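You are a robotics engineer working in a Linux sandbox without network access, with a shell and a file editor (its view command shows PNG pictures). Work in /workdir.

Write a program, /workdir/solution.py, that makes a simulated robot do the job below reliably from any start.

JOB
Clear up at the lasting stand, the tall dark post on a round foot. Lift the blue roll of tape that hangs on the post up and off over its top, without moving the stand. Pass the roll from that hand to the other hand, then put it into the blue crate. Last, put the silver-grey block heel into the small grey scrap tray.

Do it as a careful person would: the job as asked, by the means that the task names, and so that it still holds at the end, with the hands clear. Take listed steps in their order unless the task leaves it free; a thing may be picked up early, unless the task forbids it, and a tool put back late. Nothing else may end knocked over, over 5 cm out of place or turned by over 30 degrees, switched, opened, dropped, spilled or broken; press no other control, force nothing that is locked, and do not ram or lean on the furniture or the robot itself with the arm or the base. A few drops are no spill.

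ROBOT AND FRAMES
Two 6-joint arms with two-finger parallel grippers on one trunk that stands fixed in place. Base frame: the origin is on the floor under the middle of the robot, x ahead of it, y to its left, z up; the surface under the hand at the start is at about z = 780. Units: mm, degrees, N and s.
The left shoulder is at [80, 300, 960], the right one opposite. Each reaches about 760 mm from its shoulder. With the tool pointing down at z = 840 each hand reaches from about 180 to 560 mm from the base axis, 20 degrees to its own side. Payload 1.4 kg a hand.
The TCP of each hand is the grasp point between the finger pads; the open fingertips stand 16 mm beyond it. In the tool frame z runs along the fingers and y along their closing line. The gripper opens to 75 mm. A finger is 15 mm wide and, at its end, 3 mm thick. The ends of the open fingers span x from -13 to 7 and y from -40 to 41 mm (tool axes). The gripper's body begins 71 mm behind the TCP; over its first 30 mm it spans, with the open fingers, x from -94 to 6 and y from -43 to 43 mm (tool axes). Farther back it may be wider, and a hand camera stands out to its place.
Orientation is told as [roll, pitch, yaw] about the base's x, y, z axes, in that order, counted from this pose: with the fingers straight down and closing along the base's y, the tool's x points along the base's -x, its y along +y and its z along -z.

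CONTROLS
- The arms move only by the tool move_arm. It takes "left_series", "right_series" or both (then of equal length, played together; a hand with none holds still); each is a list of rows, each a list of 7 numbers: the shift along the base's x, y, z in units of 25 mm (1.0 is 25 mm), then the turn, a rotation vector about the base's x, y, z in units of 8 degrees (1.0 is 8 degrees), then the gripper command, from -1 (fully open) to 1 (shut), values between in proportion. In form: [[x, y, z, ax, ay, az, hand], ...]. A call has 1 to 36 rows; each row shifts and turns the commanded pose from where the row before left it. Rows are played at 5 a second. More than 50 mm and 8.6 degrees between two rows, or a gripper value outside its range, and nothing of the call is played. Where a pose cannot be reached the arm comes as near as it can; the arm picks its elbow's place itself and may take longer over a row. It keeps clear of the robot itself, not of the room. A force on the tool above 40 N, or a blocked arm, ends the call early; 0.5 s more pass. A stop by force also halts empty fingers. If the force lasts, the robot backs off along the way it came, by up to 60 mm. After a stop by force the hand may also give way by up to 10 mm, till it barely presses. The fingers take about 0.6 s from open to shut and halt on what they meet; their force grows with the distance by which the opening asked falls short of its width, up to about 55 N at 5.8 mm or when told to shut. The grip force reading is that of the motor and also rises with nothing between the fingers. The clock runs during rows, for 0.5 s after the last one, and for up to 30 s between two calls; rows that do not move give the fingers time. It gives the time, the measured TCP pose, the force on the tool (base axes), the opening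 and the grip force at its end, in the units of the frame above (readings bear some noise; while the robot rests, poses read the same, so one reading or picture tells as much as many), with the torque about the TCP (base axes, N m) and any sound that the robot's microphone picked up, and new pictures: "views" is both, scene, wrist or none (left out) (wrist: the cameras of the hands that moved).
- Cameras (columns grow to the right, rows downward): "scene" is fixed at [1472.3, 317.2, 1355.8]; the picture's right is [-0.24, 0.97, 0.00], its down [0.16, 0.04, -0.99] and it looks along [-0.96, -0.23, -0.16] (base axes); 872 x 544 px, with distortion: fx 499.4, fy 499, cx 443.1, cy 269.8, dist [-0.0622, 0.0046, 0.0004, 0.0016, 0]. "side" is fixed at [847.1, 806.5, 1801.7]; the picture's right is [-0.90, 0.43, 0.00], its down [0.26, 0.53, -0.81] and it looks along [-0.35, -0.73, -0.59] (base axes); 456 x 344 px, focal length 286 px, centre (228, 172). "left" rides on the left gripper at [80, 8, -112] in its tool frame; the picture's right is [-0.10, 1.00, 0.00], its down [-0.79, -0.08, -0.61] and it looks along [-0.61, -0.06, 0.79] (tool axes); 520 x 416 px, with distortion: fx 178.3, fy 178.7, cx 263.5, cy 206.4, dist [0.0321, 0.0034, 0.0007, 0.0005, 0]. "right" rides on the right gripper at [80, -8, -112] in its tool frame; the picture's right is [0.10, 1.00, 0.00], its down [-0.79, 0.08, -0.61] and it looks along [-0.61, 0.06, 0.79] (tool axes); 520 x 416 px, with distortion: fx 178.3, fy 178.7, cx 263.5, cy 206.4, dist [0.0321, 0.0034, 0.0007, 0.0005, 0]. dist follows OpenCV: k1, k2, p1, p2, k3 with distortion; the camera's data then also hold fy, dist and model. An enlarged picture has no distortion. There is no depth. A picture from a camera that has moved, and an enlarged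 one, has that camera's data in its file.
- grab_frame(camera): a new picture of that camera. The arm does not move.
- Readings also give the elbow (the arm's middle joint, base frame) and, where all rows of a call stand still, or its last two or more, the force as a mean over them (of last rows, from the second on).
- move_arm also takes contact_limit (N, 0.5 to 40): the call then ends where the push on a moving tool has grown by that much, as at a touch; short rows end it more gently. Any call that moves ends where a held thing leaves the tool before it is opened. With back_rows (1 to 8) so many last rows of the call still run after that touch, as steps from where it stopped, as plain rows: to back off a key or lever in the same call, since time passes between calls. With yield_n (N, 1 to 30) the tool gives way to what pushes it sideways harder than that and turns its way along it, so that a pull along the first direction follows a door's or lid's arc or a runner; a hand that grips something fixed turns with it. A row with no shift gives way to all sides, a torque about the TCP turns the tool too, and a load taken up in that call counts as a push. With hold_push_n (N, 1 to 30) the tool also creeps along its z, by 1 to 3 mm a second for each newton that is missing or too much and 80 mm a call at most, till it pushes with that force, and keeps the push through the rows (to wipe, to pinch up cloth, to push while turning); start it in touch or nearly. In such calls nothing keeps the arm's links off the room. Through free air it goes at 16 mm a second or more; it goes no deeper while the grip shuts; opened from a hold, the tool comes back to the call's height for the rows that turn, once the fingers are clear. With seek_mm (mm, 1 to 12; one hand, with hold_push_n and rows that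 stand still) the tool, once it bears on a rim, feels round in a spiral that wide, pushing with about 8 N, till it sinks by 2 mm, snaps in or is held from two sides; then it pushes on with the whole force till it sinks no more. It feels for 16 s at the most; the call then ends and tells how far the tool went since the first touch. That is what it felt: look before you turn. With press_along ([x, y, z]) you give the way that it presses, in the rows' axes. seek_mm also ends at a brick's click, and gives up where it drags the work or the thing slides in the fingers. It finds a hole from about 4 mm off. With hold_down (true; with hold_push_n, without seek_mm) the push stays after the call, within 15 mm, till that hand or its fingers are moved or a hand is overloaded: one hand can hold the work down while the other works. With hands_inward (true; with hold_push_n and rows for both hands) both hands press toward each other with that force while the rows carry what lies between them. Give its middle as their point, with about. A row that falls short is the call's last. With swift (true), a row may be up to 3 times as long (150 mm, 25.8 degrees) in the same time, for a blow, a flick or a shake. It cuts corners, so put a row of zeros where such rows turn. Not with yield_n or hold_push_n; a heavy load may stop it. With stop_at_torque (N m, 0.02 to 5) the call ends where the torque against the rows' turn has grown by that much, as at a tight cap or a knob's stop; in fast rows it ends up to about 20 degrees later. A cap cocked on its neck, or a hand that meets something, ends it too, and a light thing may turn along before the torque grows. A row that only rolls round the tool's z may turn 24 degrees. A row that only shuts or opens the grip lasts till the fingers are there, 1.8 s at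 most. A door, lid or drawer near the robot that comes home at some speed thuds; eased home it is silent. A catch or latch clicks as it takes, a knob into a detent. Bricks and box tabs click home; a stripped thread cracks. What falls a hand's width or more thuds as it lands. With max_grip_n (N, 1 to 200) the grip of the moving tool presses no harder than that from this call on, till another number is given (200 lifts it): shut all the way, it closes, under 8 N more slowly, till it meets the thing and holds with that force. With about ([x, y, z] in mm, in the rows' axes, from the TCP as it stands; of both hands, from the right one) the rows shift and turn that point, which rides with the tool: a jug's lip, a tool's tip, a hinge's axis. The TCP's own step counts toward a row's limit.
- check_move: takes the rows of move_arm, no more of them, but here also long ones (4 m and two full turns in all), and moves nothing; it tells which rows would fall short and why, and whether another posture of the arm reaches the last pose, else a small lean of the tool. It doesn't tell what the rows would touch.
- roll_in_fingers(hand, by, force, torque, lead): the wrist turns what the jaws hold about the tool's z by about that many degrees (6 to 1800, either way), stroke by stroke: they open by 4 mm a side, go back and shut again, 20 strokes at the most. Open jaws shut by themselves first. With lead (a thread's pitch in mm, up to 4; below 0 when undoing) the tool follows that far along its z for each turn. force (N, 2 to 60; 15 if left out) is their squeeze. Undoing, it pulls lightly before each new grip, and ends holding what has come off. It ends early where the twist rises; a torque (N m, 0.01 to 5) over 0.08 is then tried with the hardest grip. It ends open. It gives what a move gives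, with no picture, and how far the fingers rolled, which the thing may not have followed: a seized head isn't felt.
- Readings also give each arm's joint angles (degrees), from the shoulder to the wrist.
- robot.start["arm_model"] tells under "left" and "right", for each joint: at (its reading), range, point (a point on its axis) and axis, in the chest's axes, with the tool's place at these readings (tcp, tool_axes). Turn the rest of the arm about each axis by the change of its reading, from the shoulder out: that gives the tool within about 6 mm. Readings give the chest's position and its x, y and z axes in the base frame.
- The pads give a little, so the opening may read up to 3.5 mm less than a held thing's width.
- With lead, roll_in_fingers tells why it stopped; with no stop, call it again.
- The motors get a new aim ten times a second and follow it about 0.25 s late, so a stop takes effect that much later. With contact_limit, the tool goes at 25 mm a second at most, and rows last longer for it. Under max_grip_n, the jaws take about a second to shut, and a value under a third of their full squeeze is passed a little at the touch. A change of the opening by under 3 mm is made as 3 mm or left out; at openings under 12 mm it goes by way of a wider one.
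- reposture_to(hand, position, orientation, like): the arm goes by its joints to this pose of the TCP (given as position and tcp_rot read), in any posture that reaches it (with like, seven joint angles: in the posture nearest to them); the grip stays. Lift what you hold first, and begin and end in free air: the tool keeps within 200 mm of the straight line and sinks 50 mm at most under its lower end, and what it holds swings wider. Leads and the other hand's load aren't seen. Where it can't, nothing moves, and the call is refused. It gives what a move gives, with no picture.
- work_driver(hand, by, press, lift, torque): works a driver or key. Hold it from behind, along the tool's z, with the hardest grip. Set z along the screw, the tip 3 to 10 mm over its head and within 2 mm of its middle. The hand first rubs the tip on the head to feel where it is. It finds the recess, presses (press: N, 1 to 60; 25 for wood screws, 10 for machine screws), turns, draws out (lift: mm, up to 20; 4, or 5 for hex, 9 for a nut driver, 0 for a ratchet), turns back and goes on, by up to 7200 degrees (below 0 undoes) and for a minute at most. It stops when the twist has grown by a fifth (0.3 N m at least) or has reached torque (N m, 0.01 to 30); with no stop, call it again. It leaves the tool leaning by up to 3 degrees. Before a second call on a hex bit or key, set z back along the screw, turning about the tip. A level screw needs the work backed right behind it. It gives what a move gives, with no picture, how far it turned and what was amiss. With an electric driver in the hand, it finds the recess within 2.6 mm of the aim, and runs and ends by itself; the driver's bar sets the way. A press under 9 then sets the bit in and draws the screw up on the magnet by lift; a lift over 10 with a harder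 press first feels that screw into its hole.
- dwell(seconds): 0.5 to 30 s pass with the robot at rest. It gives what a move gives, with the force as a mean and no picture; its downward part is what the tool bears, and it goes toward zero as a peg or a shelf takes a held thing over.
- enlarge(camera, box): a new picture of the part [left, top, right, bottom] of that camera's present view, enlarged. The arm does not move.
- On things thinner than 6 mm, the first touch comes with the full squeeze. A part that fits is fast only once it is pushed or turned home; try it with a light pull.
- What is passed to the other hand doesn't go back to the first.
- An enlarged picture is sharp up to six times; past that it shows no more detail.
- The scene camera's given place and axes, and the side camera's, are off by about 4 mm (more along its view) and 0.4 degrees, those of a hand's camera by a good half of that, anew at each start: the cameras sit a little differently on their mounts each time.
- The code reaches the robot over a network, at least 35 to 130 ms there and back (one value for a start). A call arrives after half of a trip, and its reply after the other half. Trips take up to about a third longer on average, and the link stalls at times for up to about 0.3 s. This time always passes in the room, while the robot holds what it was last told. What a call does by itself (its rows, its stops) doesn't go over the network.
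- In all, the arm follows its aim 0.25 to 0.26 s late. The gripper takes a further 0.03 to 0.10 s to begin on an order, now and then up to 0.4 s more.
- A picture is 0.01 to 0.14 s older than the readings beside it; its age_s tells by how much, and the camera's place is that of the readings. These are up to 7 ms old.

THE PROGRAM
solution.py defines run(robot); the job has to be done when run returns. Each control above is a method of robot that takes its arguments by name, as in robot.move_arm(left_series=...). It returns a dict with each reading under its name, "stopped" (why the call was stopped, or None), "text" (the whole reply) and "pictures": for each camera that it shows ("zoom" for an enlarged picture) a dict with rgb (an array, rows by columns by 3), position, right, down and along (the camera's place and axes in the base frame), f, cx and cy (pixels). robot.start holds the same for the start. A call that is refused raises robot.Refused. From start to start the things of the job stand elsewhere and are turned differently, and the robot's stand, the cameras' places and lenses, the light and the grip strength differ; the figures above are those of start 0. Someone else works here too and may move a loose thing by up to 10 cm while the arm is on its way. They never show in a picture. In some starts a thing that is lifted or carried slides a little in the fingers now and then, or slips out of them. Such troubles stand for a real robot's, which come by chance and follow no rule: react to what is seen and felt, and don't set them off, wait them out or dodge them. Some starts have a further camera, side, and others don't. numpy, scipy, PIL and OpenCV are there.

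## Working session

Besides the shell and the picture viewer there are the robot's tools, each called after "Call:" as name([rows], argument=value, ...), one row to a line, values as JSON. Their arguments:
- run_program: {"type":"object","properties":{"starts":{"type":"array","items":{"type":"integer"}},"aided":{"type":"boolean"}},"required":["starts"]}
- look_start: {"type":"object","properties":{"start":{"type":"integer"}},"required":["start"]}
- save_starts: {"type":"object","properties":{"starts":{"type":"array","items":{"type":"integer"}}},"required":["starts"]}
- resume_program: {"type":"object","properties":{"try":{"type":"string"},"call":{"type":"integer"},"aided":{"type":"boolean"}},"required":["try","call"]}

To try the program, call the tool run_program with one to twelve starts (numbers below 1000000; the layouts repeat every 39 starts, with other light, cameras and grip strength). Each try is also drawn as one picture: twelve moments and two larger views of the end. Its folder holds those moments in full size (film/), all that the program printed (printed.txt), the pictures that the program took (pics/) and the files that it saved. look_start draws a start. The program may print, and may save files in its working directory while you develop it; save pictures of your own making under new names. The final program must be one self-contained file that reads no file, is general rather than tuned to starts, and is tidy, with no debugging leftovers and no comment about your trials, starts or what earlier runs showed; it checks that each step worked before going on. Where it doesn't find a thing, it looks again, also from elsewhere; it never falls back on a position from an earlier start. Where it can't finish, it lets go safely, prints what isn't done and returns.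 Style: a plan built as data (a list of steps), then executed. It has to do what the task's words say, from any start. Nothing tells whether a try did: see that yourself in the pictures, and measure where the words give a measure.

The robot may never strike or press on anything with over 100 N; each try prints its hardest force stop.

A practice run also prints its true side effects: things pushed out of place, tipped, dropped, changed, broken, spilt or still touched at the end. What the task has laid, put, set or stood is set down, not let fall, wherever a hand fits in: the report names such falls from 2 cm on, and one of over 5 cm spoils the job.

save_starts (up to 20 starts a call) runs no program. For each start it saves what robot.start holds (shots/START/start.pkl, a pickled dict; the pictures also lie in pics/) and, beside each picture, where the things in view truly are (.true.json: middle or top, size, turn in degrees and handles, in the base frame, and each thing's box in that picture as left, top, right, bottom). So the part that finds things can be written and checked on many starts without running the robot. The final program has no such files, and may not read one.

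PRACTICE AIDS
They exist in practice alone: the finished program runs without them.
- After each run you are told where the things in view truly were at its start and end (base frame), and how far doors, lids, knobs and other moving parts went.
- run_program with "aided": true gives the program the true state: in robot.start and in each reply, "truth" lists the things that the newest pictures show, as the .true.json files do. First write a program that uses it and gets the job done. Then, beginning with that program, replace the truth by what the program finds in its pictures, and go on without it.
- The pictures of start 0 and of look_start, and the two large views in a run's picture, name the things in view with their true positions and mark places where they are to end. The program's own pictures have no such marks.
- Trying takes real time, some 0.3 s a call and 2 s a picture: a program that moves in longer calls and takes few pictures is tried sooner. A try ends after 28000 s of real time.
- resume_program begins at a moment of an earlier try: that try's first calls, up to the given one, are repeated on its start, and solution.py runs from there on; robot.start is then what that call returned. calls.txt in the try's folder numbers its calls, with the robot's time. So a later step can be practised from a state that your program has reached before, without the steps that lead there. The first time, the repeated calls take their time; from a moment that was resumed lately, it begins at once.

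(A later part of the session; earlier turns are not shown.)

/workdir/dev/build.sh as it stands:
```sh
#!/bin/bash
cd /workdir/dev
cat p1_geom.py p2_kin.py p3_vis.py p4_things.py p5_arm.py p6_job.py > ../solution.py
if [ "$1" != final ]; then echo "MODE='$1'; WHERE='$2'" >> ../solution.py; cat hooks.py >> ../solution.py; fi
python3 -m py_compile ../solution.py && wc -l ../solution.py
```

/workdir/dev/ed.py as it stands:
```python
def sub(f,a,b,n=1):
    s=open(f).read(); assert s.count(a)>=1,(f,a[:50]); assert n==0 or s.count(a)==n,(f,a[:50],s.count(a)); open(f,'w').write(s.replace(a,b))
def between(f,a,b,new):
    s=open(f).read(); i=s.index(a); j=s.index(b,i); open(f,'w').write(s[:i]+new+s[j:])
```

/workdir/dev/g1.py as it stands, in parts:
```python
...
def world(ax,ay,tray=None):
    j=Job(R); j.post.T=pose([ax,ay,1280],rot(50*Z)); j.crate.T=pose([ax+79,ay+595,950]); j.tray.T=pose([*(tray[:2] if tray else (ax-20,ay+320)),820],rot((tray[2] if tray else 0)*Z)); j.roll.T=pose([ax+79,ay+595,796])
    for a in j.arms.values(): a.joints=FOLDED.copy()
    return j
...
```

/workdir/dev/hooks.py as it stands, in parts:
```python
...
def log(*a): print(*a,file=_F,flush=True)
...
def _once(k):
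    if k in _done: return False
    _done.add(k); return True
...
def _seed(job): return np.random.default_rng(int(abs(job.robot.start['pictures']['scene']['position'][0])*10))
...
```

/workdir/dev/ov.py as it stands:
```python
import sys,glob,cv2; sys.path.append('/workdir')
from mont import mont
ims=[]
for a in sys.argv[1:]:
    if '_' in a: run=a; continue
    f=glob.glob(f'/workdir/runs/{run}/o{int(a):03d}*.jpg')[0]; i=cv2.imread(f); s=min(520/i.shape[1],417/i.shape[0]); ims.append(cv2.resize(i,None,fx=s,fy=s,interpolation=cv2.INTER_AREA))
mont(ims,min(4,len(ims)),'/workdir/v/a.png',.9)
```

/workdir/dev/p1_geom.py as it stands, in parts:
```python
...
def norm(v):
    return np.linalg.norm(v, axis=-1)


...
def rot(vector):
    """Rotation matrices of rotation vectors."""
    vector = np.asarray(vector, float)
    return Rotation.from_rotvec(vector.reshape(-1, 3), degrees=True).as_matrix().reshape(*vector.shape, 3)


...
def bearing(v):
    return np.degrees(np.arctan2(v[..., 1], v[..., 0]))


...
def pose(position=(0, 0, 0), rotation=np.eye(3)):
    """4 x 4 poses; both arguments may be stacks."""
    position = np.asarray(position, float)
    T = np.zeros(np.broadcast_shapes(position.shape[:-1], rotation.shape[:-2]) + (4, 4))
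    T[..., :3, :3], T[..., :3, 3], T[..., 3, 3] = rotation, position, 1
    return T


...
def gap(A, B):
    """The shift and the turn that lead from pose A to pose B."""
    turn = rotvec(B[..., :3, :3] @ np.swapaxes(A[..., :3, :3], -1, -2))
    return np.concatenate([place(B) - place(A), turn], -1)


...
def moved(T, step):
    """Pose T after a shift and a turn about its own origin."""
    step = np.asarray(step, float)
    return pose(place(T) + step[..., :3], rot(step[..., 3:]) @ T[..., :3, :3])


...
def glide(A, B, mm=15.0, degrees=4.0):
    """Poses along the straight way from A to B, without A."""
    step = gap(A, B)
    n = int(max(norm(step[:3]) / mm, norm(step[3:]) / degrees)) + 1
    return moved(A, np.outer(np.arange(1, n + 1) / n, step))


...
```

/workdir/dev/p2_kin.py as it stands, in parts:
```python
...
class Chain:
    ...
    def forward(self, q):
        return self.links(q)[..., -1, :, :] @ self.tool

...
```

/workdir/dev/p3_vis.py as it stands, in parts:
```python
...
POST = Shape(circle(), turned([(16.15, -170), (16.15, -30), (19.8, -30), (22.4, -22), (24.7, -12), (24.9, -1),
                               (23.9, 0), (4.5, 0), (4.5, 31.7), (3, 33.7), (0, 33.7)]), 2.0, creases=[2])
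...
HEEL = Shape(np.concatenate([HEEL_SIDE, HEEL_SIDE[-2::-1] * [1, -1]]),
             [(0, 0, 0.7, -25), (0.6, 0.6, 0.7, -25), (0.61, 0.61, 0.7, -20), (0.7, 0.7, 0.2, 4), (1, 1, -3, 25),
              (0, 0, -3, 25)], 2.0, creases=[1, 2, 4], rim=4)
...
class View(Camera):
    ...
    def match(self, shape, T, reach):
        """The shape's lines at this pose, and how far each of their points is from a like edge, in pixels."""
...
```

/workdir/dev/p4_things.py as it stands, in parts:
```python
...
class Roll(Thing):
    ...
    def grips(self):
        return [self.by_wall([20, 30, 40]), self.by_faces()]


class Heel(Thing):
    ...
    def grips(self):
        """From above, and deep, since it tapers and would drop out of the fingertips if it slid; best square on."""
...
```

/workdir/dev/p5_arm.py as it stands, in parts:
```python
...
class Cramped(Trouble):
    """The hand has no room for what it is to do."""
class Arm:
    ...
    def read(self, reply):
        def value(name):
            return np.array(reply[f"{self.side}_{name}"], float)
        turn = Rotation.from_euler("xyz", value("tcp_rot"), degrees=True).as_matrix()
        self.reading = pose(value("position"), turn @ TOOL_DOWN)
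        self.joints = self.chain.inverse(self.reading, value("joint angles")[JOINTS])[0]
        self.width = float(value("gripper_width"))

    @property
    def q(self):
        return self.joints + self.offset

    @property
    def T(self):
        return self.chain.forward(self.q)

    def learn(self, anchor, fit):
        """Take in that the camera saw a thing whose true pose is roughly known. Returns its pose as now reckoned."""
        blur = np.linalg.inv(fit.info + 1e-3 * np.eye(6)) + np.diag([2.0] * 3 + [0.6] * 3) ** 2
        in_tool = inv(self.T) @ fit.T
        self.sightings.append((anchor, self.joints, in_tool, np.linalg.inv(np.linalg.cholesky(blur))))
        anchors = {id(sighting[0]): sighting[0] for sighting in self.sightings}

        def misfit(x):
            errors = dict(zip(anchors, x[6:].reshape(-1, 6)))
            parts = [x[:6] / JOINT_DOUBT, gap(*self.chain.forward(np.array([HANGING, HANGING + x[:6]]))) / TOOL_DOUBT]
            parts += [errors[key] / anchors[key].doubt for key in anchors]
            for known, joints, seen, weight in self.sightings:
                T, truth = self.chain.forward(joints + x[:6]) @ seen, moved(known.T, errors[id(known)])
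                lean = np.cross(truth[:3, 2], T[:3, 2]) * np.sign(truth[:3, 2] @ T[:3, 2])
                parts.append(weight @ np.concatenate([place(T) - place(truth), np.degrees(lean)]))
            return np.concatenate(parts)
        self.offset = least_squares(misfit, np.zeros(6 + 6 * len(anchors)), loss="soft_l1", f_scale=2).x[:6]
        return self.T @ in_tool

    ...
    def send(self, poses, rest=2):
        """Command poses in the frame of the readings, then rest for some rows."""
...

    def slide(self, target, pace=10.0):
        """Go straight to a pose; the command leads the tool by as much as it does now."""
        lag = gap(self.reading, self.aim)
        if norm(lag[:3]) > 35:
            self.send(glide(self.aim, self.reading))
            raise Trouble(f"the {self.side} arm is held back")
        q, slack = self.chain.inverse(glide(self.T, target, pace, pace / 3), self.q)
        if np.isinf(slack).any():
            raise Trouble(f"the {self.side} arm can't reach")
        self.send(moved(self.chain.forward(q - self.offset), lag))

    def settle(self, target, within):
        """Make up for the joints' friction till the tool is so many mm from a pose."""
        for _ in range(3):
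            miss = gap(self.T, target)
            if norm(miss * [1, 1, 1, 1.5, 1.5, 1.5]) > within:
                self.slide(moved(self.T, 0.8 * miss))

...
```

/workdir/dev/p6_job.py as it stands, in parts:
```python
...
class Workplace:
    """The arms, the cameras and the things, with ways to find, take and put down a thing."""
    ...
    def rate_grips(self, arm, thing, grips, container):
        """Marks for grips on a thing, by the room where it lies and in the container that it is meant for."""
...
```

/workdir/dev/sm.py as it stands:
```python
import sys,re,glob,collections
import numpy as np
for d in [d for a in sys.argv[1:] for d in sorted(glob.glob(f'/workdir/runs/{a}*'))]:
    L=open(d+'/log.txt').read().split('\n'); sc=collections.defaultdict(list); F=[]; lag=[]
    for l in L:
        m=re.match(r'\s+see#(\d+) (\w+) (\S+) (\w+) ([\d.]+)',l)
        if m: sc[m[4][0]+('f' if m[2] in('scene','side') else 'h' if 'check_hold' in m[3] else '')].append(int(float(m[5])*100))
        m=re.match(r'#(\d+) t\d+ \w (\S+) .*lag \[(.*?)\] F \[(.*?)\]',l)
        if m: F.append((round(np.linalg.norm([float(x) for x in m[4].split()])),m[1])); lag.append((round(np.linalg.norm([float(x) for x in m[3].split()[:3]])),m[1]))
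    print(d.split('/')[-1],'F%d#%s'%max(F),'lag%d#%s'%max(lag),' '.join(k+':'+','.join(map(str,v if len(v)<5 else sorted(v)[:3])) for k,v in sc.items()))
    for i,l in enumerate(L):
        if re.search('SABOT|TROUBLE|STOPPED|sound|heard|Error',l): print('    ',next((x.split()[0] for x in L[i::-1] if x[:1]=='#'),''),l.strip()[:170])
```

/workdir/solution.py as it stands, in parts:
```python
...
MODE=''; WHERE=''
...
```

```bash
cd /workdir/dev; export OMP_NUM_THREADS=1; python3 sm.py 022; n=$(grep -n "held back" ../runs/022_start405/log.txt | head -1 | cut -d: -f1); sed -n "$((n-32)),$((n+22))p" ../runs/022_start405/log.txt | cut -c1-210
```

```text
022_start183 F6#59 lag13#89 Cf:81,83,88 Rf:71,82,85 Pf:47 C:80,65,74 R:70,80,80 Rh:76,76,80 Ph:65,63,66 Tf:73,85 T:81,74,77 Hf:84,73 H:79,81,82 Hh:80,82,80
022_start400 F6#60 lag13#129 Cf:73,74,80 Rf:71,81,86 Pf:51 C:72,67,83 R:77,82,83 Rh:83,83,84 Ph:64,63,62 Tf:68,85 T:79,63,72 Hf:90,72 H:81,82,82 Hh:84,82,82
022_start401 F9#137 lag16#138 Cf:79,82,87 Rf:72,83,78 Pf:55 C:79,63,64 R:78,78,82 Rh:75,85,85 Ph:67,63,66 Tf:75,73 T:79,67,74 Hf:89,74 H:64,79,80 Hh:76,79,76
     #103 TROUBLE the heel isn't where it was
022_start402 F6#58 lag14#87 Cf:67,68,76 Rf:84,85,66 Pf:56 C:76,66,82 R:79,80,81 Rh:73,77,83 Ph:65,63,70 Tf:31,43,46 T:76,76,73 Hf:89,76 H:77,81,81 Hh:80,81,82
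022_start403 F6#44 lag13#115 Cf:70,70,78 Rf:83,84,76 Pf:47 C:80,66,86 R:82,83,90 Rh:83,87,87 Ph:68,64,62 Tf:69,77 T:76,72,70 Hf:88,82 H:80,80,81 Hh:78,81,84
022_start404 F8#127 lag14#135 Cf:64,66,74 Rf:83,85,76 Pf:55 C:75,66,67 R:77,83,83 Rh:79,79,82 Ph:63,62,64 Tf:31,39,42 T:56,76,76 Hf:87,79 H:81,82,82 Hh:83,82,79
022_start405 F17#127 lag41#126 Cf:75,75,81 Rf:68,80,91 Pf:52 C:66,68,80 R:80,82,84 Rh:85,85,86 Ph:62,60,67 Tf:70,82 T:86,76,74 Hf:90,74 H:38,71,81 Hh:82,82
     #104 TROUBLE the heel isn't where it was
     #129 TROUBLE the right arm is held back
022_start406 F6#86 lag15#135 Cf:62,63,71 Rf:84,87,63 Pf:59 C:78,65,71 R:79,80,82 Rh:80,83,85 Ph:65,65,63 Tf:35,36,44 T:84,70,74 Hf:91,79 H:56,77,80 Hh:81,82,83
  see#99 scene search<spot<find HEEL 0.90 [ 533.  -139.6  814.7] n [0.03, 0.0, 1.0] d [ 3.4  1.4  2.7 -0.3  1.5 -1.1]
  see#100 scene sight<search<spot HEEL 0.74 [ 548.3 -137.7  827.1] n [0.0, -0.01, 1.0] d [15.3  1.9 12.4  0.5  0.  -1.1]
#101 t184 r travel<travel<look_at 12 [ 475.9 -152.9  965.8] lag [ 1.  -2.6 -0.3 -0.6  0.1 -0. ] F [-3.9 -0.4 -2.3] w 54.6
  see#102 right sight<spot<find HEEL 0.82 [ 549.  -136.4  815.8] n [0.02, 0.0, 1.0] d [  0.7   1.4 -11.3  -0.    1.    0.6]
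#103 t188 r set_opening<grasp<pick_up 0 [ 476.2 -153.3  965.9] lag [ 0.7 -2.2 -0.4 -0.4  0.2  0. ] F [-2.2 -0.6 -0.6] w 74.6
#104 t192 r travel<travel<grasp 15 [ 492.6 -115.9  877.5] lag [ 1.2  1.7 -1.1  0.2 -0.4 -0. ] F [-2.7 -2.7 -0.1] w 74.6
  see#105 right sight<spot<grasp HEEL 0.38 [ 553.1 -179.8  822.5] n [0.05, 0.01, 1.0] d [  4.1 -43.4   6.7  -0.6   2.6  -4.9]
  see#106 right search<spot<grasp HEEL 0.87 [ 589.8 -192.4  814.7] n [0.0, 0.01, 1.0] d [-11.8   4.7   2.7  -0.6   0.   -1.7]
  see#107 right sight<search<spot HEEL 0.81 [ 589.9 -192.8  814.5] n [0.01, 0.01, 1.0] d [ 0.1 -0.4 -0.2 -0.6  0.6  0.6]
TROUBLE the heel isn't where it was
#108 t195 r set_opening<grasp<pick_up 0 [ 492.7 -115.7  877.6] lag [ 1.1  1.5 -1.2  0.2 -0.4 -0. ] F [-2.5 -3.9 -0.4] w 74.6
#109 t196 r slide<grasp<pick_up 1 [ 493.1 -115.6  877.6] lag [ 0.6  1.2 -1.3  0.1 -0.3 -0. ] F [-3.3 -2.6  0.5] w 74.6
#110 t197 l regroup<carry_out<run 0 [ 320.2  300.4 1016.6] lag [-0.7 -0.4 -1.  -0.1 -0.2 -0.4] F [ 1.  -0.9  1.1] w 40.3
#111 t198 r regroup<carry_out<run 0 [ 493.3 -115.7  877.7] lag [ 0.4  1.3 -1.4  0.1 -0.3 -0. ] F [-1.9 -2.9  0.2] w 74.6
#112 t201 r travel<travel<look_at 8 [ 501.2 -154.8  937.8] lag [ 1.6  0.8  9.4  0.9 -0.7 -0. ] F [-0.7  1.6 -1.3] w 74.6
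  see#113 right sight<spot<find HEEL 0.82 [ 589.8 -197.1  815.6] n [0.02, 0.01, 1.0] d [-0.1 -4.3  1.  -0.5  0.9 -0.1]
#114 t208 r set_opening<grasp<pick_up 0 [ 501.5 -154.3  938.7] lag [ 1.3  0.3  8.5  0.8 -0.6 -0.1] F [ 0.2  0.6 -0.9] w 74.6
#115 t213 r travel<travel<grasp 14 [ 553.  -142.7  869.8] lag [-0.7  0.3 -2.4 -1.   0.3  0.1] F [-1.7 -2.9  0.8] w 74.6
  see#116 right sight<spot<grasp HEEL 0.86 [ 587.5 -194.5  813.9] n [0.02, 0.01, 1.0] d [-2.3  2.7 -1.6 -0.5  0.9  3.7]
#117 t214 r slide<grasp<pick_up 2 [ 550.9 -150.8  845.1] lag [ 2.4 -1.1  9.6  0.5 -1.  -0.1] F [-0.4  0.7 -0.9] w 74.6
#118 t216 r slide<grasp<pick_up 2 [ 565.3 -163.5  850.1] lag [ 0.  -0.8  7.3  0.8 -0.5  0.2] F [ 4.1  3.4 -0.8] w 74.6
#119 t217 r slide<grasp<pick_up 2 [ 569.3 -171.7  841.7] lag [ 0.4 -0.7  6.2  0.6 -0.1  0.1] F [ 5.   3.6 -1. ] w 74.6
  see#120 right sight<spot<grasp HEEL 0.84 [ 589.6 -198.2  813.6] n [0.02, 0.0, 1.0] d [ 2.1 -3.7 -0.4 -0.2  0.9  1.6]
#121 t218 r slide<grasp<pick_up 2 [ 577.5 -184.7  834.1] lag [ 0.8 -0.2  5.   0.4 -0.4  0.1] F [ 3.5  3.  -0.7] w 74.6
#122 t220 r slide<grasp<pick_up 2 [ 584.  -188.6  834.8] lag [ 1.1 -3.4 -3.6  0.1  0.2 -0.1] F [-5.5 -2.2  1.3] w 74.6
#123 t221 r slide<grasp<pick_up 2 [ 589.2 -191.3  831.2] lag [  1.7 -10.3 -14.3   0.4   1.5  -0.3] F [-9.8 -0.4  3.5] w 74.6
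#124 t223 r slide<settle<grasp 2 [ 589.9 -192.2  830.1] lag [  1.4 -14.9 -21.7   1.    2.6  -0.4] F [-9.8  2.3  5.4] w 74.6
#125 t224 r slide<settle<grasp 1 [ 590.3 -192.5  828.7] lag [  0.9 -19.5 -28.    1.6   3.6  -0.6] F [-12.3   3.8   6.8] w 74.9
#126 t225 r slide<settle<grasp 1 [ 590.2 -192.8  827.8] lag [  0.6 -23.7 -33.6   2.3   4.4  -0.8] F [-10.8   7.3   8. ] w 74.9
#127 t227 r set_opening<grasp<pick_up 0 [ 588.3 -196.1  824.3] lag [  2.4 -20.5 -30.2   2.8   4.1  -0.1] F [-13.6   6.    7.2] w 59.5
  see#128 right sight<grasp<pick_up HEEL 0.83 [ 589.3 -201.2  810.5] n [0.02, -0.0, 1.0] d [-0.3 -3.  -3.   0.2  1.3 -0.5]
#129 t228 r slide<pick_up<put_into 3 [ 588.  -194.4  826.6] lag [ 0.3 -1.7 -2.3  0.3  0.3  0.2] F [-2.3 -0.4  0.7] w 59.5
TROUBLE the right arm is held back
#130 t229 l regroup<carry_out<run 0 [ 319.6  300.5 1016.3] lag [-0.1 -0.4 -0.8 -0.1 -0.2 -0.4] F [-0.4 -0.6  0.8] w 40.3
#131 t230 r regroup<carry_out<run 0 [ 588.  -194.4  826.6] lag [ 0.3 -1.7 -2.3  0.3  0.3  0.2] F [-1.8 -0.8  0.5] w 59.5
  see#132 right check_hold<set_down<put_into HEEL 0.82 [ 589.2 -199.7  812.7] n [0.02, -0.0, 1.0] d [ 0.1 -0.  -0.1  0.   0.1  0.4]
#133 t238 r travel<travel<set_down 29 [504.2  70.7 885.7] lag [-0.5  0.4 -2.8 -0.6 -0.4 -0.1] F [ 0.  -1.2  1. ] w 59.5
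  see#134 right check_hold<set_down<put_into HEEL 0.82 [509.4  67.5 871.7] n [0.01, -0.01, 1.0] d [ 0.8 -0.2 -0.1 -0.1  0.1  0.2]
  see#135 right sight<spot<check_place TRAY 0.76 [503.7  68.5 819.9] n [0.01, 0.0, 1.0] d [-2.1 -2.7 -0.  -0.1  0.8 -0.5]
#136 t240 r slide<set_down<put_into 5 [501.2  69.4 864.9] lag [-0.9 -0.4 -2.9 -0.5 -0.4 -0.1] F [-0.1  0.3  1.9] w 59.5
#137 t242 r slide<set_down<put_into 3 [500.2  68.5 850.6] lag [-0.2 -0.3 -2.7 -0.4 -0.5 -0.1] F [-0.2 -0.1  1.1] w 59.5
#138 t243 r slide<set_down<put_into 2 [500.1  68.8 839.7] lag [ 0.5 -0.4 -1.5 -0.1 -0.7 -0.1] F [-0.8 -0.6  1.3] w 59.5
#139 t244 r lower_till_borne<set_down<put_into 1 [500.5  69.5 837. ] lag [ 0.1 -1.1 -2.9 -0.3 -0.6 -0.2] F [-0.1  0.   1.5] w 59.5
#140 t245 r lower_till_borne<set_down<put_into 1 [500.9  69.4 832.4] lag [-0.3 -1.  -2.3 -0.2 -0.6 -0.2] F [-0.6 -0.1  0.8] w 59.5
#141 t246 r lower_till_borne<set_down<put_into 1 [500.5  69.9 829.3] lag [ 0.1 -1.5 -3.2 -0.3 -0.5 -0.3] F [-0.7 -3.4  1.2] w 59.5
#142 t247 r lower_till_borne<set_down<put_into 1 [500.4  69.1 825.9] lag [ 0.2 -0.7 -3.8 -0.2 -0.5 -0.2] F [ 0.4 -0.2  2.2] w 59.5
#143 t248 r lower_till_borne<set_down<put_into 1 [501.7  69.9 825.5] lag [-1.1 -1.5 -7.4 -0.5 -0.1 -0.1] F [-2.1 -1.8  2.4] w 59.5
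#144 t249 r lower_till_borne<set_down<put_into 1 [502.8  70.6 825.3] lag [ -2.1  -2.2 -11.3  -0.7   0.4  -0. ] F [-2.2 -2.9  2.9] w 59.5
#145 t250 r lower_till_borne<set_down<put_into 1 [503.1  70.4 825.7] lag [-2.4 -2.  -4.6 -0.7  0.4 -0. ] F [-0.6 -1.3  0.3] w 59.5
#146 t251 r set_opening<let_go<set_down 0 [503.1  70.4 825.7] lag [-2.4 -2.  -4.6 -0.7  0.4 -0. ] F [ 0.  -0.4  0.7] w 73.6
#147 t253 r slide<let_go<set_down 2 [499.   66.3 823.2] lag [ 1.5  1.9 11.7  0.8 -0.8 -0.1] F [-0.1 -1.  -2.4] w 73.6
#148 t254 r slide<let_go<set_down 4 [503.3  70.1 856.9] lag [ 1.2  2.2 12.4  1.  -0.8  0.1] F [-0.5 -0.9 -3. ] w 73.6
#149 t256 r slide<let_go<set_down 3 [504.6  70.3 886. ] lag [-0.3  2.3 12.   1.1 -0.8  0.2] F [ 0.7  0.1 -2.2] w 73.6
  see#150 right sight<spot<put_into HEEL 0.71 [511.7  63.9 812.7] n [0.08, -0.06, 1.0] d [ 3.2 -3.2  0.9  3.2  4.6 -8.9]
  see#151 right sight<spot<check_place TRAY 0.74 [504.5  67.8 820.7] n [0.01, 0.0, 1.0] d [ 0.8 -0.7  0.8 -0.   0.7 -0.1]
```

View /workdir/runs/022_start405/film.png

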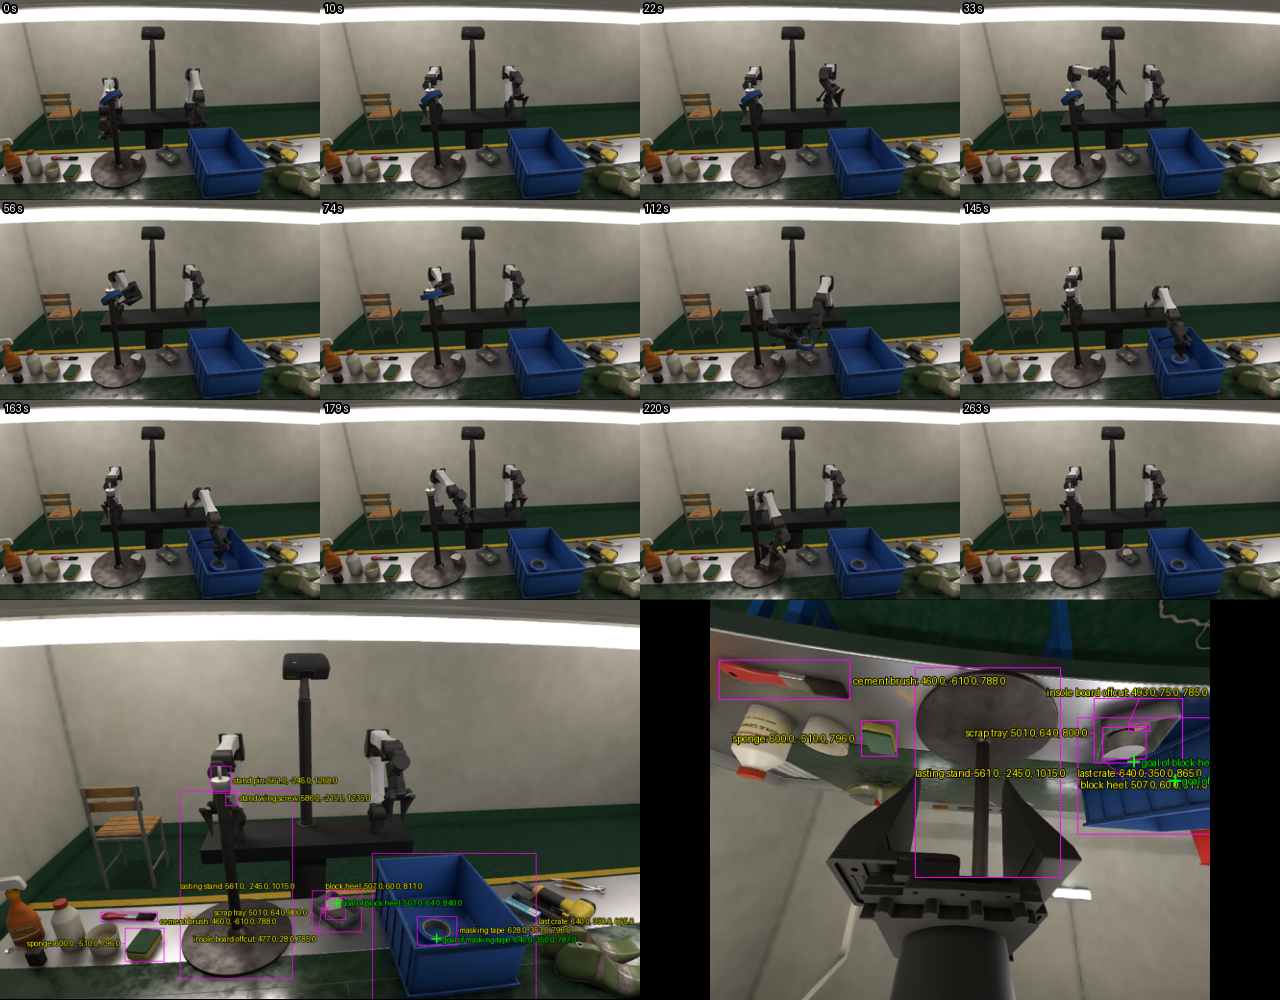

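```bash
cd /workdir/dev; export OMP_NUM_THREADS=1; python3 ov.py 022_start405 116 120 128 132; ls ../runs/022_start405/film; cat g1.py g3.py; grep -n "def hand_balls" -A22 p2_kin.py; grep -n "def balls" -B2 -A22 p2_kin.py
```

```text
00_0s.png
01_10s.png
02_22s.png
03_33s.png
04_56s.png
05_74s.png
06_112s.png
07_145s.png
08_163s.png
09_179s.png
10_220s.png
11_263s.png
import pickle,sys,numpy as np
src=''.join(open('/workdir/dev/'+f).read() for f in 'p1_geom.py p2_kin.py p3_vis.py p4_things.py p5_arm.py p6_job.py'.split()); exec(src)
np.set_printoptions(precision=0,suppress=True,linewidth=200)
class R: start=pickle.load(open('/workdir/shots/27/start.pkl','rb'))
def world(ax,ay,tray=None):
    j=Job(R); j.post.T=pose([ax,ay,1280],rot(50*Z)); j.crate.T=pose([ax+79,ay+595,950]); j.tray.T=pose([*(tray[:2] if tray else (ax-20,ay+320)),820],rot((tray[2] if tray else 0)*Z)); j.roll.T=pose([ax+79,ay+595,796])
    for a in j.arms.values(): a.joints=FOLDED.copy()
    return j
if __name__=='__main__':
    j=world(511,-445,(387,-126,-88)); arm=j.arms['right']; j.heel.T=pose([543,-373,816],rot(-32*Z))
    g=j.heel.grips()[0]; tools=j.heel.frame@g.poses; obs=j.obstacles(arm,j.heel)
    marks,joints=arm.rate(np.stack([backed(tools,80),tools,shifted(tools,50*Z)],1),hand_balls(75),obs)
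    print(marks.reshape(12,-1))
    for k in np.argsort(-marks)[:5]:
        r=arm.room(joints[k],hand_balls(75),obs); i=np.unravel_index(r.argmin(),r.shape); print(k,marks[k].round(1),'stage',i[0],'ball,obs',divmod(i[1],len(obs)),r.min().round(1),arm.chain.slack(joints[k]),joints[k,1])
exec(open('g1.py').read().split("if __name__")[0])
import time
class Stop(Exception): pass
def grasp(s,arm,th,grips,i,q,**k):
    T=th.frame@grips.poses[i]; m,_=arm.rate(np.stack([backed(T,80),T,shifted(T,50*Z)])[None],hand_balls(75),s.obstacles(arm,th))
    l=s.rate_places(arm,th,inv(T)@th.T,th.rests()[0],s.tray.spots())[1].max()
    sk=(bearing(grips.poses[i][:3,1])+45)%90-45
    raise Stop('%d:%3d/%3d s%3d p%3d'%({60:1,220:2}.get(len(grips.poses),3),m[0],max(l,-99),sk,np.degrees(np.arcsin(-T[2,0]))))
Job.grasp=grasp
for ax,ay,tr in [(511,-445,(387,-126,-88)),(611,-395,(588,-71,-164)),(561,-245,(501,64,-145)),(511,-345,(561,-28,-106))]:
    j=world(ax,ay,tr); arm=j.arms['right']; o=[]; t=time.process_time()
    for dx,dy in [(-18,109),(32,72),(60,52),(30,52),(0,55),(-50,35),(75,90)]:
        j.heel.T=pose([ax+dx,ay+dy,816],rot(-32*Z))
        try: j.pick_up(arm,j.heel,j.tray)
        except (Stop,Trouble) as e: o.append(str(e)[-20:])
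    print(ax,ay,' | '.join(o),'%.0fs'%(time.process_time()-t))
7:def hand_balls(opening):
8-    """Balls (x, y, z, radius in the tool frame) that cover a gripper and its camera."""
9-    finger = [(-2, 1, 10, 7), (-5, 3, -2, 10), (-10, 6, -18, 15), (-14, 13, -42, 21),
10-              (-45, 14, -50, 23), (-78, 16, -60, 20), (-14, 16, -64, 21)]
11-    balls = [(x, s * (opening / 2 + y), z, r) for x, y, z, r in finger for s in (1, -1)]
12-    balls += [(x, y, -76, 22) for x in (-15, -72) for y in (-25, 25)]
13-    balls += [(-44, 0, -105, 33), (-44, 0, -135, 33), (-44, 0, -168, 36),
14-              (10, 0, -122, 14), (45, 0, -122, 14), (85, 0, -120, 26)]
15-    return np.array(balls, float)
16-
17-
18-class Chain:
19-    """The kinematics of one arm; joint vectors may be stacks."""
20-
21-    def __init__(self, start, side):
22-        model = start["arm_model"][side]
23-        chest = pose(start["chest position"], np.array(start["chest axes"]).T)
24-        self.zero = np.array(model["at"])[JOINTS]
25-        self.low, self.high = np.array(model["range"])[JOINTS].T
26-        self.points = apply(chest, np.array(model["point"])[JOINTS])
27-        self.axes = unit(np.array(model["axis"])[JOINTS] @ chest[:3, :3].T)
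28-        self.tool = chest @ pose(model["tcp"], Rotation.from_matrix(np.array(model["tool_axes"]).T).as_matrix())
29-        self.base = self.points[0]
78-        return np.minimum(3 * degrees, np.interp(q[..., 2], self.bends, self.reserves))
79-
80:    def balls(self, q, on_tool):
81-        """Centres and radii of balls that cover the arm and the given balls on its tool."""
82-        tool, points, _ = self.state(q)
83-        shoulder, elbow, wrist, motor = (points[..., k, :] for k in (1, 2, 3, 4))
84-        centres = [shoulder + (elbow - shoulder) * s for s in (0.5, 0.75, 1.0)]
85-        centres += [elbow + (wrist - elbow) * s for s in (0.2, 0.4, 0.6, 0.8, 1.0)]
86-        centres += [motor + 0.6 * (motor - apply(tool, [[-44, 0, -166]])[..., 0, :])]
87-        radii = [40, 42, 55, 55, 45, 42, 40, 44, 48]
88-        return (np.concatenate([np.stack(centres, -2), apply(tool, on_tool[:, :3])], -2),
89-                np.concatenate([radii, on_tool[:, 3]]))
90-
91-
92-# Obstacles are functions that give the distance of points from them.
93-
94-def box(T, half):
95-    back = inv(T)
96-
97-    def distance(points):
98-        d = np.abs(points @ back[:3, :3].T + place(back)) - half
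99-        return norm(np.maximum(d, 0)) + np.minimum(d.max(-1), 0)
100-    return distance
101-
102-
```

View /workdir/v/a.png

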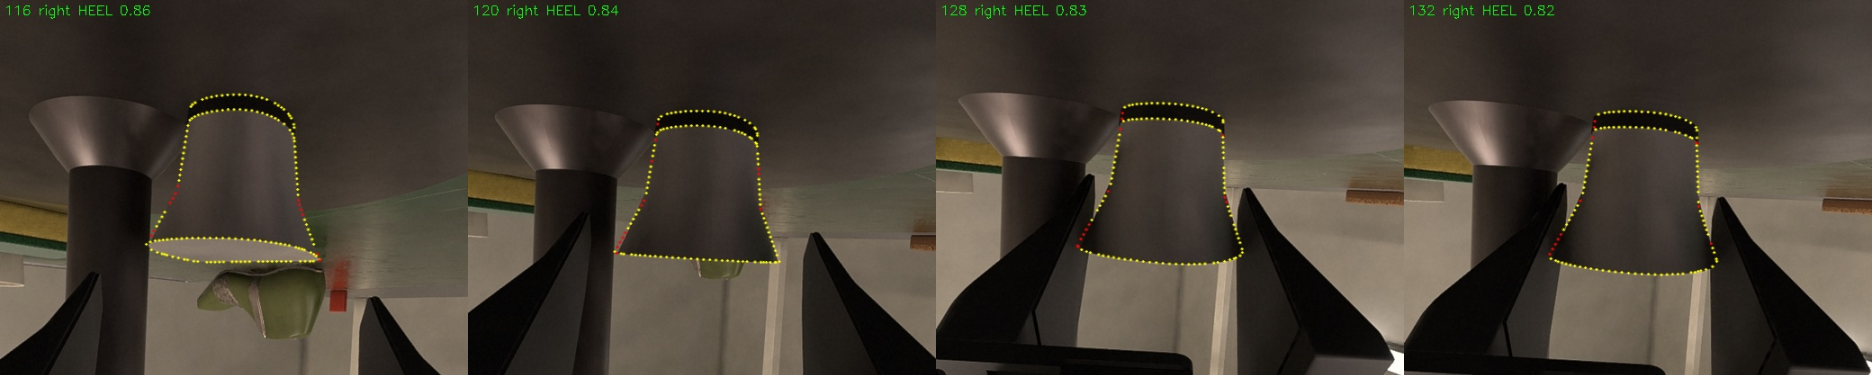

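```bash
cd /workdir/dev; export OMP_NUM_THREADS=1; nproc; grep -n "POST" ../runs/022_start405/log.txt | cut -c1-150; cat > g4.py <<'E'
import glob,re,pickle,numpy as np
for d in sorted(glob.glob('/workdir/runs/0*')):
    try: L=open(d+'/log.txt').read().split('\n')
    except: continue
    if any('SABOT' in l for l in L): continue
    H=[[float(x) for x in m[2].split()] for l in L if (m:=re.match(r'\s+see#\d+ (right|left) \S*(?:find|grasp) HEEL 0\.[789]\d \[(.*?)\]',l))]
    P=[[float(x) for x in m[1].split()] for l in L if (m:=re.match(r'\s+see#\d+ \w+ \S* POST 0\.\d\d \[(.*?)\]',l))]
    if not H or not P: continue
    H=np.array(H); p=np.array(P[-1])
    far=[h for h in H if 40<np.linalg.norm(h[:2]-H[0,:2])<130]
    if far: print(d[-14:],(H[0]-p)[:2].round(),(far[-1]-p)[:2].round(),'r %.0f'%np.linalg.norm((far[-1]-p)[:2]),'move %.0f'%np.linalg.norm((far[-1]-H[0])[:2]))
E
python3 g4.py
```

```text
1
8:  see#8 scene sight<survey_with<survey POST 0.52 [ 560.6 -245.4 1288. ] n [-0.01, 0.01, 1.0] d [ 2.2 -1.2  0.9 -0.4 -0.5  0. ]
41:  see#35 right check_hold<centre_on_post<unthread POST 0.62 [ 568.3 -244.4 1280.6] n [0.01, 0.01, 1.0] d [ 1.1 -0.4 -0.1 -0.5  0.8 -0. ]
46:  see#39 right check_hold<centre_on_post<unthread POST 0.60 [ 566.4 -244.8 1279.9] n [0.0, 0.01, 1.0] d [-0.9 -0.2 -0.7 -0.6  0.2  0. ]
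50:  see#42 right check_hold<centre_on_post<unthread POST 0.67 [ 561.6 -247.  1279.8] n [-0.06, -0.02, 1.0] d [-5.7 -2.5 -0.8  0.9 -3.6  0. ]
uns/011_start4 [-26. 114.] [-80.  37.] r 88 move 94
ns/012_start13 [-23. 116.] [-51.  77.] r 92 move 48
ns/012_start28 [-15. 108.] [-60.  38.] r 71 move 83
uns/013_start9 [-14. 103.] [-74.  58.] r 94 move 74
ns/016_start15 [-11. 107.] [37. 78.] r 86 move 55
s/021_start101 [-17. 107.] [-50.  36.] r 61 move 79
s/021_start183 [-12. 110.] [41. 74.] r 84 move 64
s/021_start224 [-11. 107.] [36. 89.] r 96 move 51
s/021_start347 [-16. 110.] [-53.  35.] r 64 move 84
s/022_start401 [-17. 104.] [-49.  72.] r 87 move 46
s/022_start405 [-13. 111.] [28. 49.] r 56 move 74
```

```bash
cd /workdir/dev; export OMP_NUM_THREADS=1; cat > g5.py <<'E'
exec(open('g1.py').read().split("if __name__")[0])
import time
spots=[(29,48),(41,74),(60,45),(10,56),(-20,54),(-50,35),(-60,38),(70,70)]
print(' '*22,spots)
for ax,ay,tr in [(511,-445,(387,-126,-88)),(611,-395,(588,-71,-164)),(511,-345,(561,-28,-106)),(561,-295,(583,20,130)),(561,-245,(501,64,-145)),(611,-245,(584,79,-21))]:
    j=world(ax,ay,tr)
    for side in('right','left'):
        arm=j.arms[side]; o=[]
        for dx,dy in spots:
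            j.heel.T=pose([ax+dx,ay+dy,816],rot(-32*Z))
            o.append('/'.join('%3d'%max(-99,j.rate_grips(arm,j.heel,g,None)[0].max()) for g in j.heel.grips()))
        print(ax,ay,side[0],' | '.join(o))
E
time python3 g5.py
```

```text
                       [(29, 48), (41, 74), (60, 45), (10, 56), (-20, 54), (-50, 35), (-60, 38), (70, 70)]
511 -445 r -16/ -6/ 12 |  -5/ 12/ 19 | -14/-13/ 15 |  -3/  7/ 19 |  13/ 19/ 19 |  19/ 19/ 19 |  19/ 19/ 19 |   8/ 13/ 15
511 -445 l -99/-99/-99 | -99/-99/-99 | -99/-99/-99 | -99/-99/-99 | -99/-99/-99 | -99/-99/-99 | -99/-99/-99 | -99/-99/-99
611 -395 r -29/ -7/  2 |  -5/ 12/ 12 | -16/-13/-15 | -13/  7/ 13 |  13/ 19/ 19 |  19/ 19/ 19 |  19/ 19/ 19 |   7/  7/ 10
611 -395 l -99/-99/-99 | -99/-99/-99 | -99/-99/-99 | -99/-99/-99 | -99/-99/-99 | -99/-99/-99 | -99/-99/-99 | -99/-99/-99
511 -345 r -16/  2/ 12 |  -5/ 15/ 15 | -14/  6/ 14 |  -4/ 12/ 13 |  13/ 19/ 19 |  19/ 19/ 19 |  19/ 19/ 19 |   8/ 15/ 15
511 -345 l -99/-99/-99 | -99/-99/-99 | -99/-99/-99 | -99/-99/-99 | -99/-99/-99 | -99/-99/-99 | -99/-99/-99 | -99/-99/-99
561 -295 r -26/  2/  4 |  -5/ 15/ 15 | -14/  6/  7 | -13/ 12/ 13 |  13/ 19/ 19 |  19/ 19/ 19 |  19/ 19/ 19 |   7/ 13/ 15
561 -295 l -99/-99/-99 | -99/-99/-99 | -99/-99/-99 | -99/-99/-99 | -99/-99/-99 | -99/-99/-99 | -99/-99/-99 | -99/-99/-99
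561 -245 r -29/  1/  2 |  -5/ 12/ 15 | -14/ -5/  3 | -13/ 12/ 13 |  13/ 19/ 19 |  19/ 19/ 19 |  19/ 19/ 19 |   7/  7/  7
561 -245 l -99/-99/-99 | -99/-99/-99 | -99/-99/-99 | -99/-99/-99 | -99/ 13/ 13 | -99/ 13/ 13 | -99/ 13/ 13 | -99/-99/-99
611 -245 r -29/-18/ -5 |  -5/  2/  1 | -18/-17/-17 | -13/  4/ 10 |  13/ 19/ 19 |  19/ 19/ 19 |  19/ 19/ 19 |   0/  2/  2
611 -245 l -99/-99/-99 | -99/-99/-99 | -99/-99/-99 | -99/-99/-99 | -99/-99/-99 | -99/-99/-99 | -99/-99/-99 | -99/-99/-99
real	0m11.197s
user	0m11.098s
sys	0m0.080s
```

```bash
cd /workdir/dev; cat > g6.py <<'E'
import glob,re,numpy as np,collections
D=collections.defaultdict(list)
for d in sorted(glob.glob('/workdir/runs/0[12]*')):
    try: L=open(d+'/log.txt').read().split('\n')
    except: continue
    for l in L:
        m=re.match(r'#(\d+) t\d+ \w (slide<(?:settle<)?grasp\S*) .*lag \[(.*?)\] F \[(.*?)\]',l)
        if m: D[m[2]].append((round(np.linalg.norm([float(x) for x in m[3].split()[:3]]),1),d[-12:]+'#'+m[1]))
for k,v in D.items():
    v.sort(); print(k,len(v),np.percentile([a for a,_ in v],[50,90,99]),v[-7:])
E
python3 g6.py; grep -n "gap(.*reading, .*aim)" p*.py
```

```text
slide<grasp<take_hanging_roll 390 [3.1   4.2   5.111] [(np.float64(5.1), '/012_start15#28'), (np.float64(5.1), '021_start265#26'), (np.float64(5.1), '021_start306#30'), (np.float64(5.2), '/019_start22#82'), (np.float64(5.2), '021_start347#30'), (np.float64(5.3), '/017_start33#30'), (np.float64(5.4), '/012_start15#27')]
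slide<grasp<hand_over 60 [4.8   7.84  9.292] [(np.float64(7.8), 's/011_start9#70'), (np.float64(8.2), 's/011_start7#55'), (np.float64(8.4), 's/011_start9#66'), (np.float64(8.5), 's/010_start1#54'), (np.float64(8.6), 's/011_start9#71'), (np.float64(8.8), 's/011_start8#50'), (np.float64(10.0), 's/010_start1#53')]
slide<settle<grasp 52 [ 3.8   7.29 37.53] [(np.float64(7.2), 's/011_start5#147'), (np.float64(7.3), '/016_start32#63'), (np.float64(7.5), 's/020_start5#63'), (np.float64(7.9), '/017_start33#106'), (np.float64(26.4), '022_start405#124'), (np.float64(34.1), '022_start405#125'), (np.float64(41.1), '022_start405#126')]
slide<grasp<pick_up 478 [4.2 6.6 8.9] [(np.float64(8.8), '/012_start15#106'), (np.float64(8.9), '022_start404#117'), (np.float64(8.9), 's/011_start9#118'), (np.float64(8.9), 's/011_start9#119'), (np.float64(10.0), '022_start405#117'), (np.float64(10.1), 's/011_start5#146'), (np.float64(17.7), '022_start405#123')]
slide<grasp<offer_and_take 328 [4.5   6.53  8.746] [(np.float64(8.5), '/018_start33#62'), (np.float64(8.6), '/014_start23#54'), (np.float64(8.6), '/018_start33#61'), (np.float64(8.8), '/014_start26#57'), (np.float64(9.0), '/014_start21#54'), (np.float64(9.6), '/014_start22#63'), (np.float64(9.6), '/016_start21#58')]
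p5_arm.py:125:        lag = gap(self.reading, self.aim)
p5_arm.py:148:            if top - place(self.T)[2] < expected - 12 and gap(self.reading, self.aim)[2] > -22:
p6_job.py:397:        lag = gap(arm.reading, arm.aim)[:3] * [1, 1, 0]
```

```bash
cd /workdir/dev; export OMP_NUM_THREADS=1; cat > e4.py <<'E'
from ed import *
sub('p5_arm.py','''    def learn(self, anchor, fit):''','''    @property
    def lag(self):
        """How far the command leads the tool."""
        return gap(self.reading, self.aim)

    def learn(self, anchor, fit):''')
sub('p5_arm.py','''        lag = gap(self.reading, self.aim)
        if norm(lag[:3]) > 35:
            self.send(glide(self.aim, self.reading))
            raise''','''        if norm(self.lag[:3]) > 35:
            self.relax()
            raise''')
sub('p5_arm.py','''self.send(moved(self.chain.forward(q - self.offset), lag))''','''self.send(moved(self.chain.forward(q - self.offset), self.lag))''')
sub('p5_arm.py','''    def slide(self, target, pace=10.0):''','''    def relax(self):
        self.send(glide(self.aim, self.reading))

    def slide(self, target, pace=10.0):''')
sub('p5_arm.py','''till the tool is so many mm from a pose."""
        for _ in range(3):
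            miss = gap(self.T, target)
''','''till the tool is so many mm from a pose, but don't push on what it meets."""
        for _ in range(3):
            if norm(self.lag[:3]) > 14:
                return self.relax()
            miss = gap(self.T, target)
''')
sub('p5_arm.py','''gap(self.reading, self.aim)[2] > -22''','''self.lag[2] > -22''')
sub('p6_job.py','''gap(arm.reading, arm.aim)[:3] * [1, 1, 0]''','''arm.lag[:3] * [1, 1, 0]''')
E
python3 e4.py; cat >> hooks.py <<'E'
if MODE=='skew':
    _g=Heel.grips; _sd=Workplace.set_down; _pu=Workplace.pick_up
    def w(s,arm,th,*a):
        if th is s.heel and not hasattr(s,'sk'):
            r=_seed(s); s.sk=r.choice([30,40]); s.neg=r.choice([0,1]); s.cr=r.choice([0,1]); log('SABOTAGE skew',s.sk,'negative pitch',s.neg,'cramped',s.cr)
            g=_g(th)[2]; sk=np.abs((bearing(g.poses[:,:3,1])+45)%90-45); up=g.poses[:,2,0]
            keep=(np.abs(sk-s.sk)<2)&((up>0.1) if s.neg else (up<=0.1))
            th.grips=lambda:[g._replace(poses=g.poses[keep])]
            try: return _pu(s,arm,th,*a)
            finally: del th.grips
        return _pu(s,arm,th,*a)
    Workplace.pick_up=w
    def w(s,arm,spots,c=None):
        if arm.load is s.heel and c and s.cr and _once('c'): raise Cramped('forced')
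        return _sd(s,arm,spots,c)
    Workplace.set_down=w
E
grep -n "def bearing" -A4 p1_geom.py; ./build.sh skew; awk 'length>120' p*.py
```

```text
47:def bearing(v):
48-    return np.degrees(np.arctan2(v[..., 1], v[..., 0]))
49-
50-
51-def axes(z, y):
1723 ../solution.py
```

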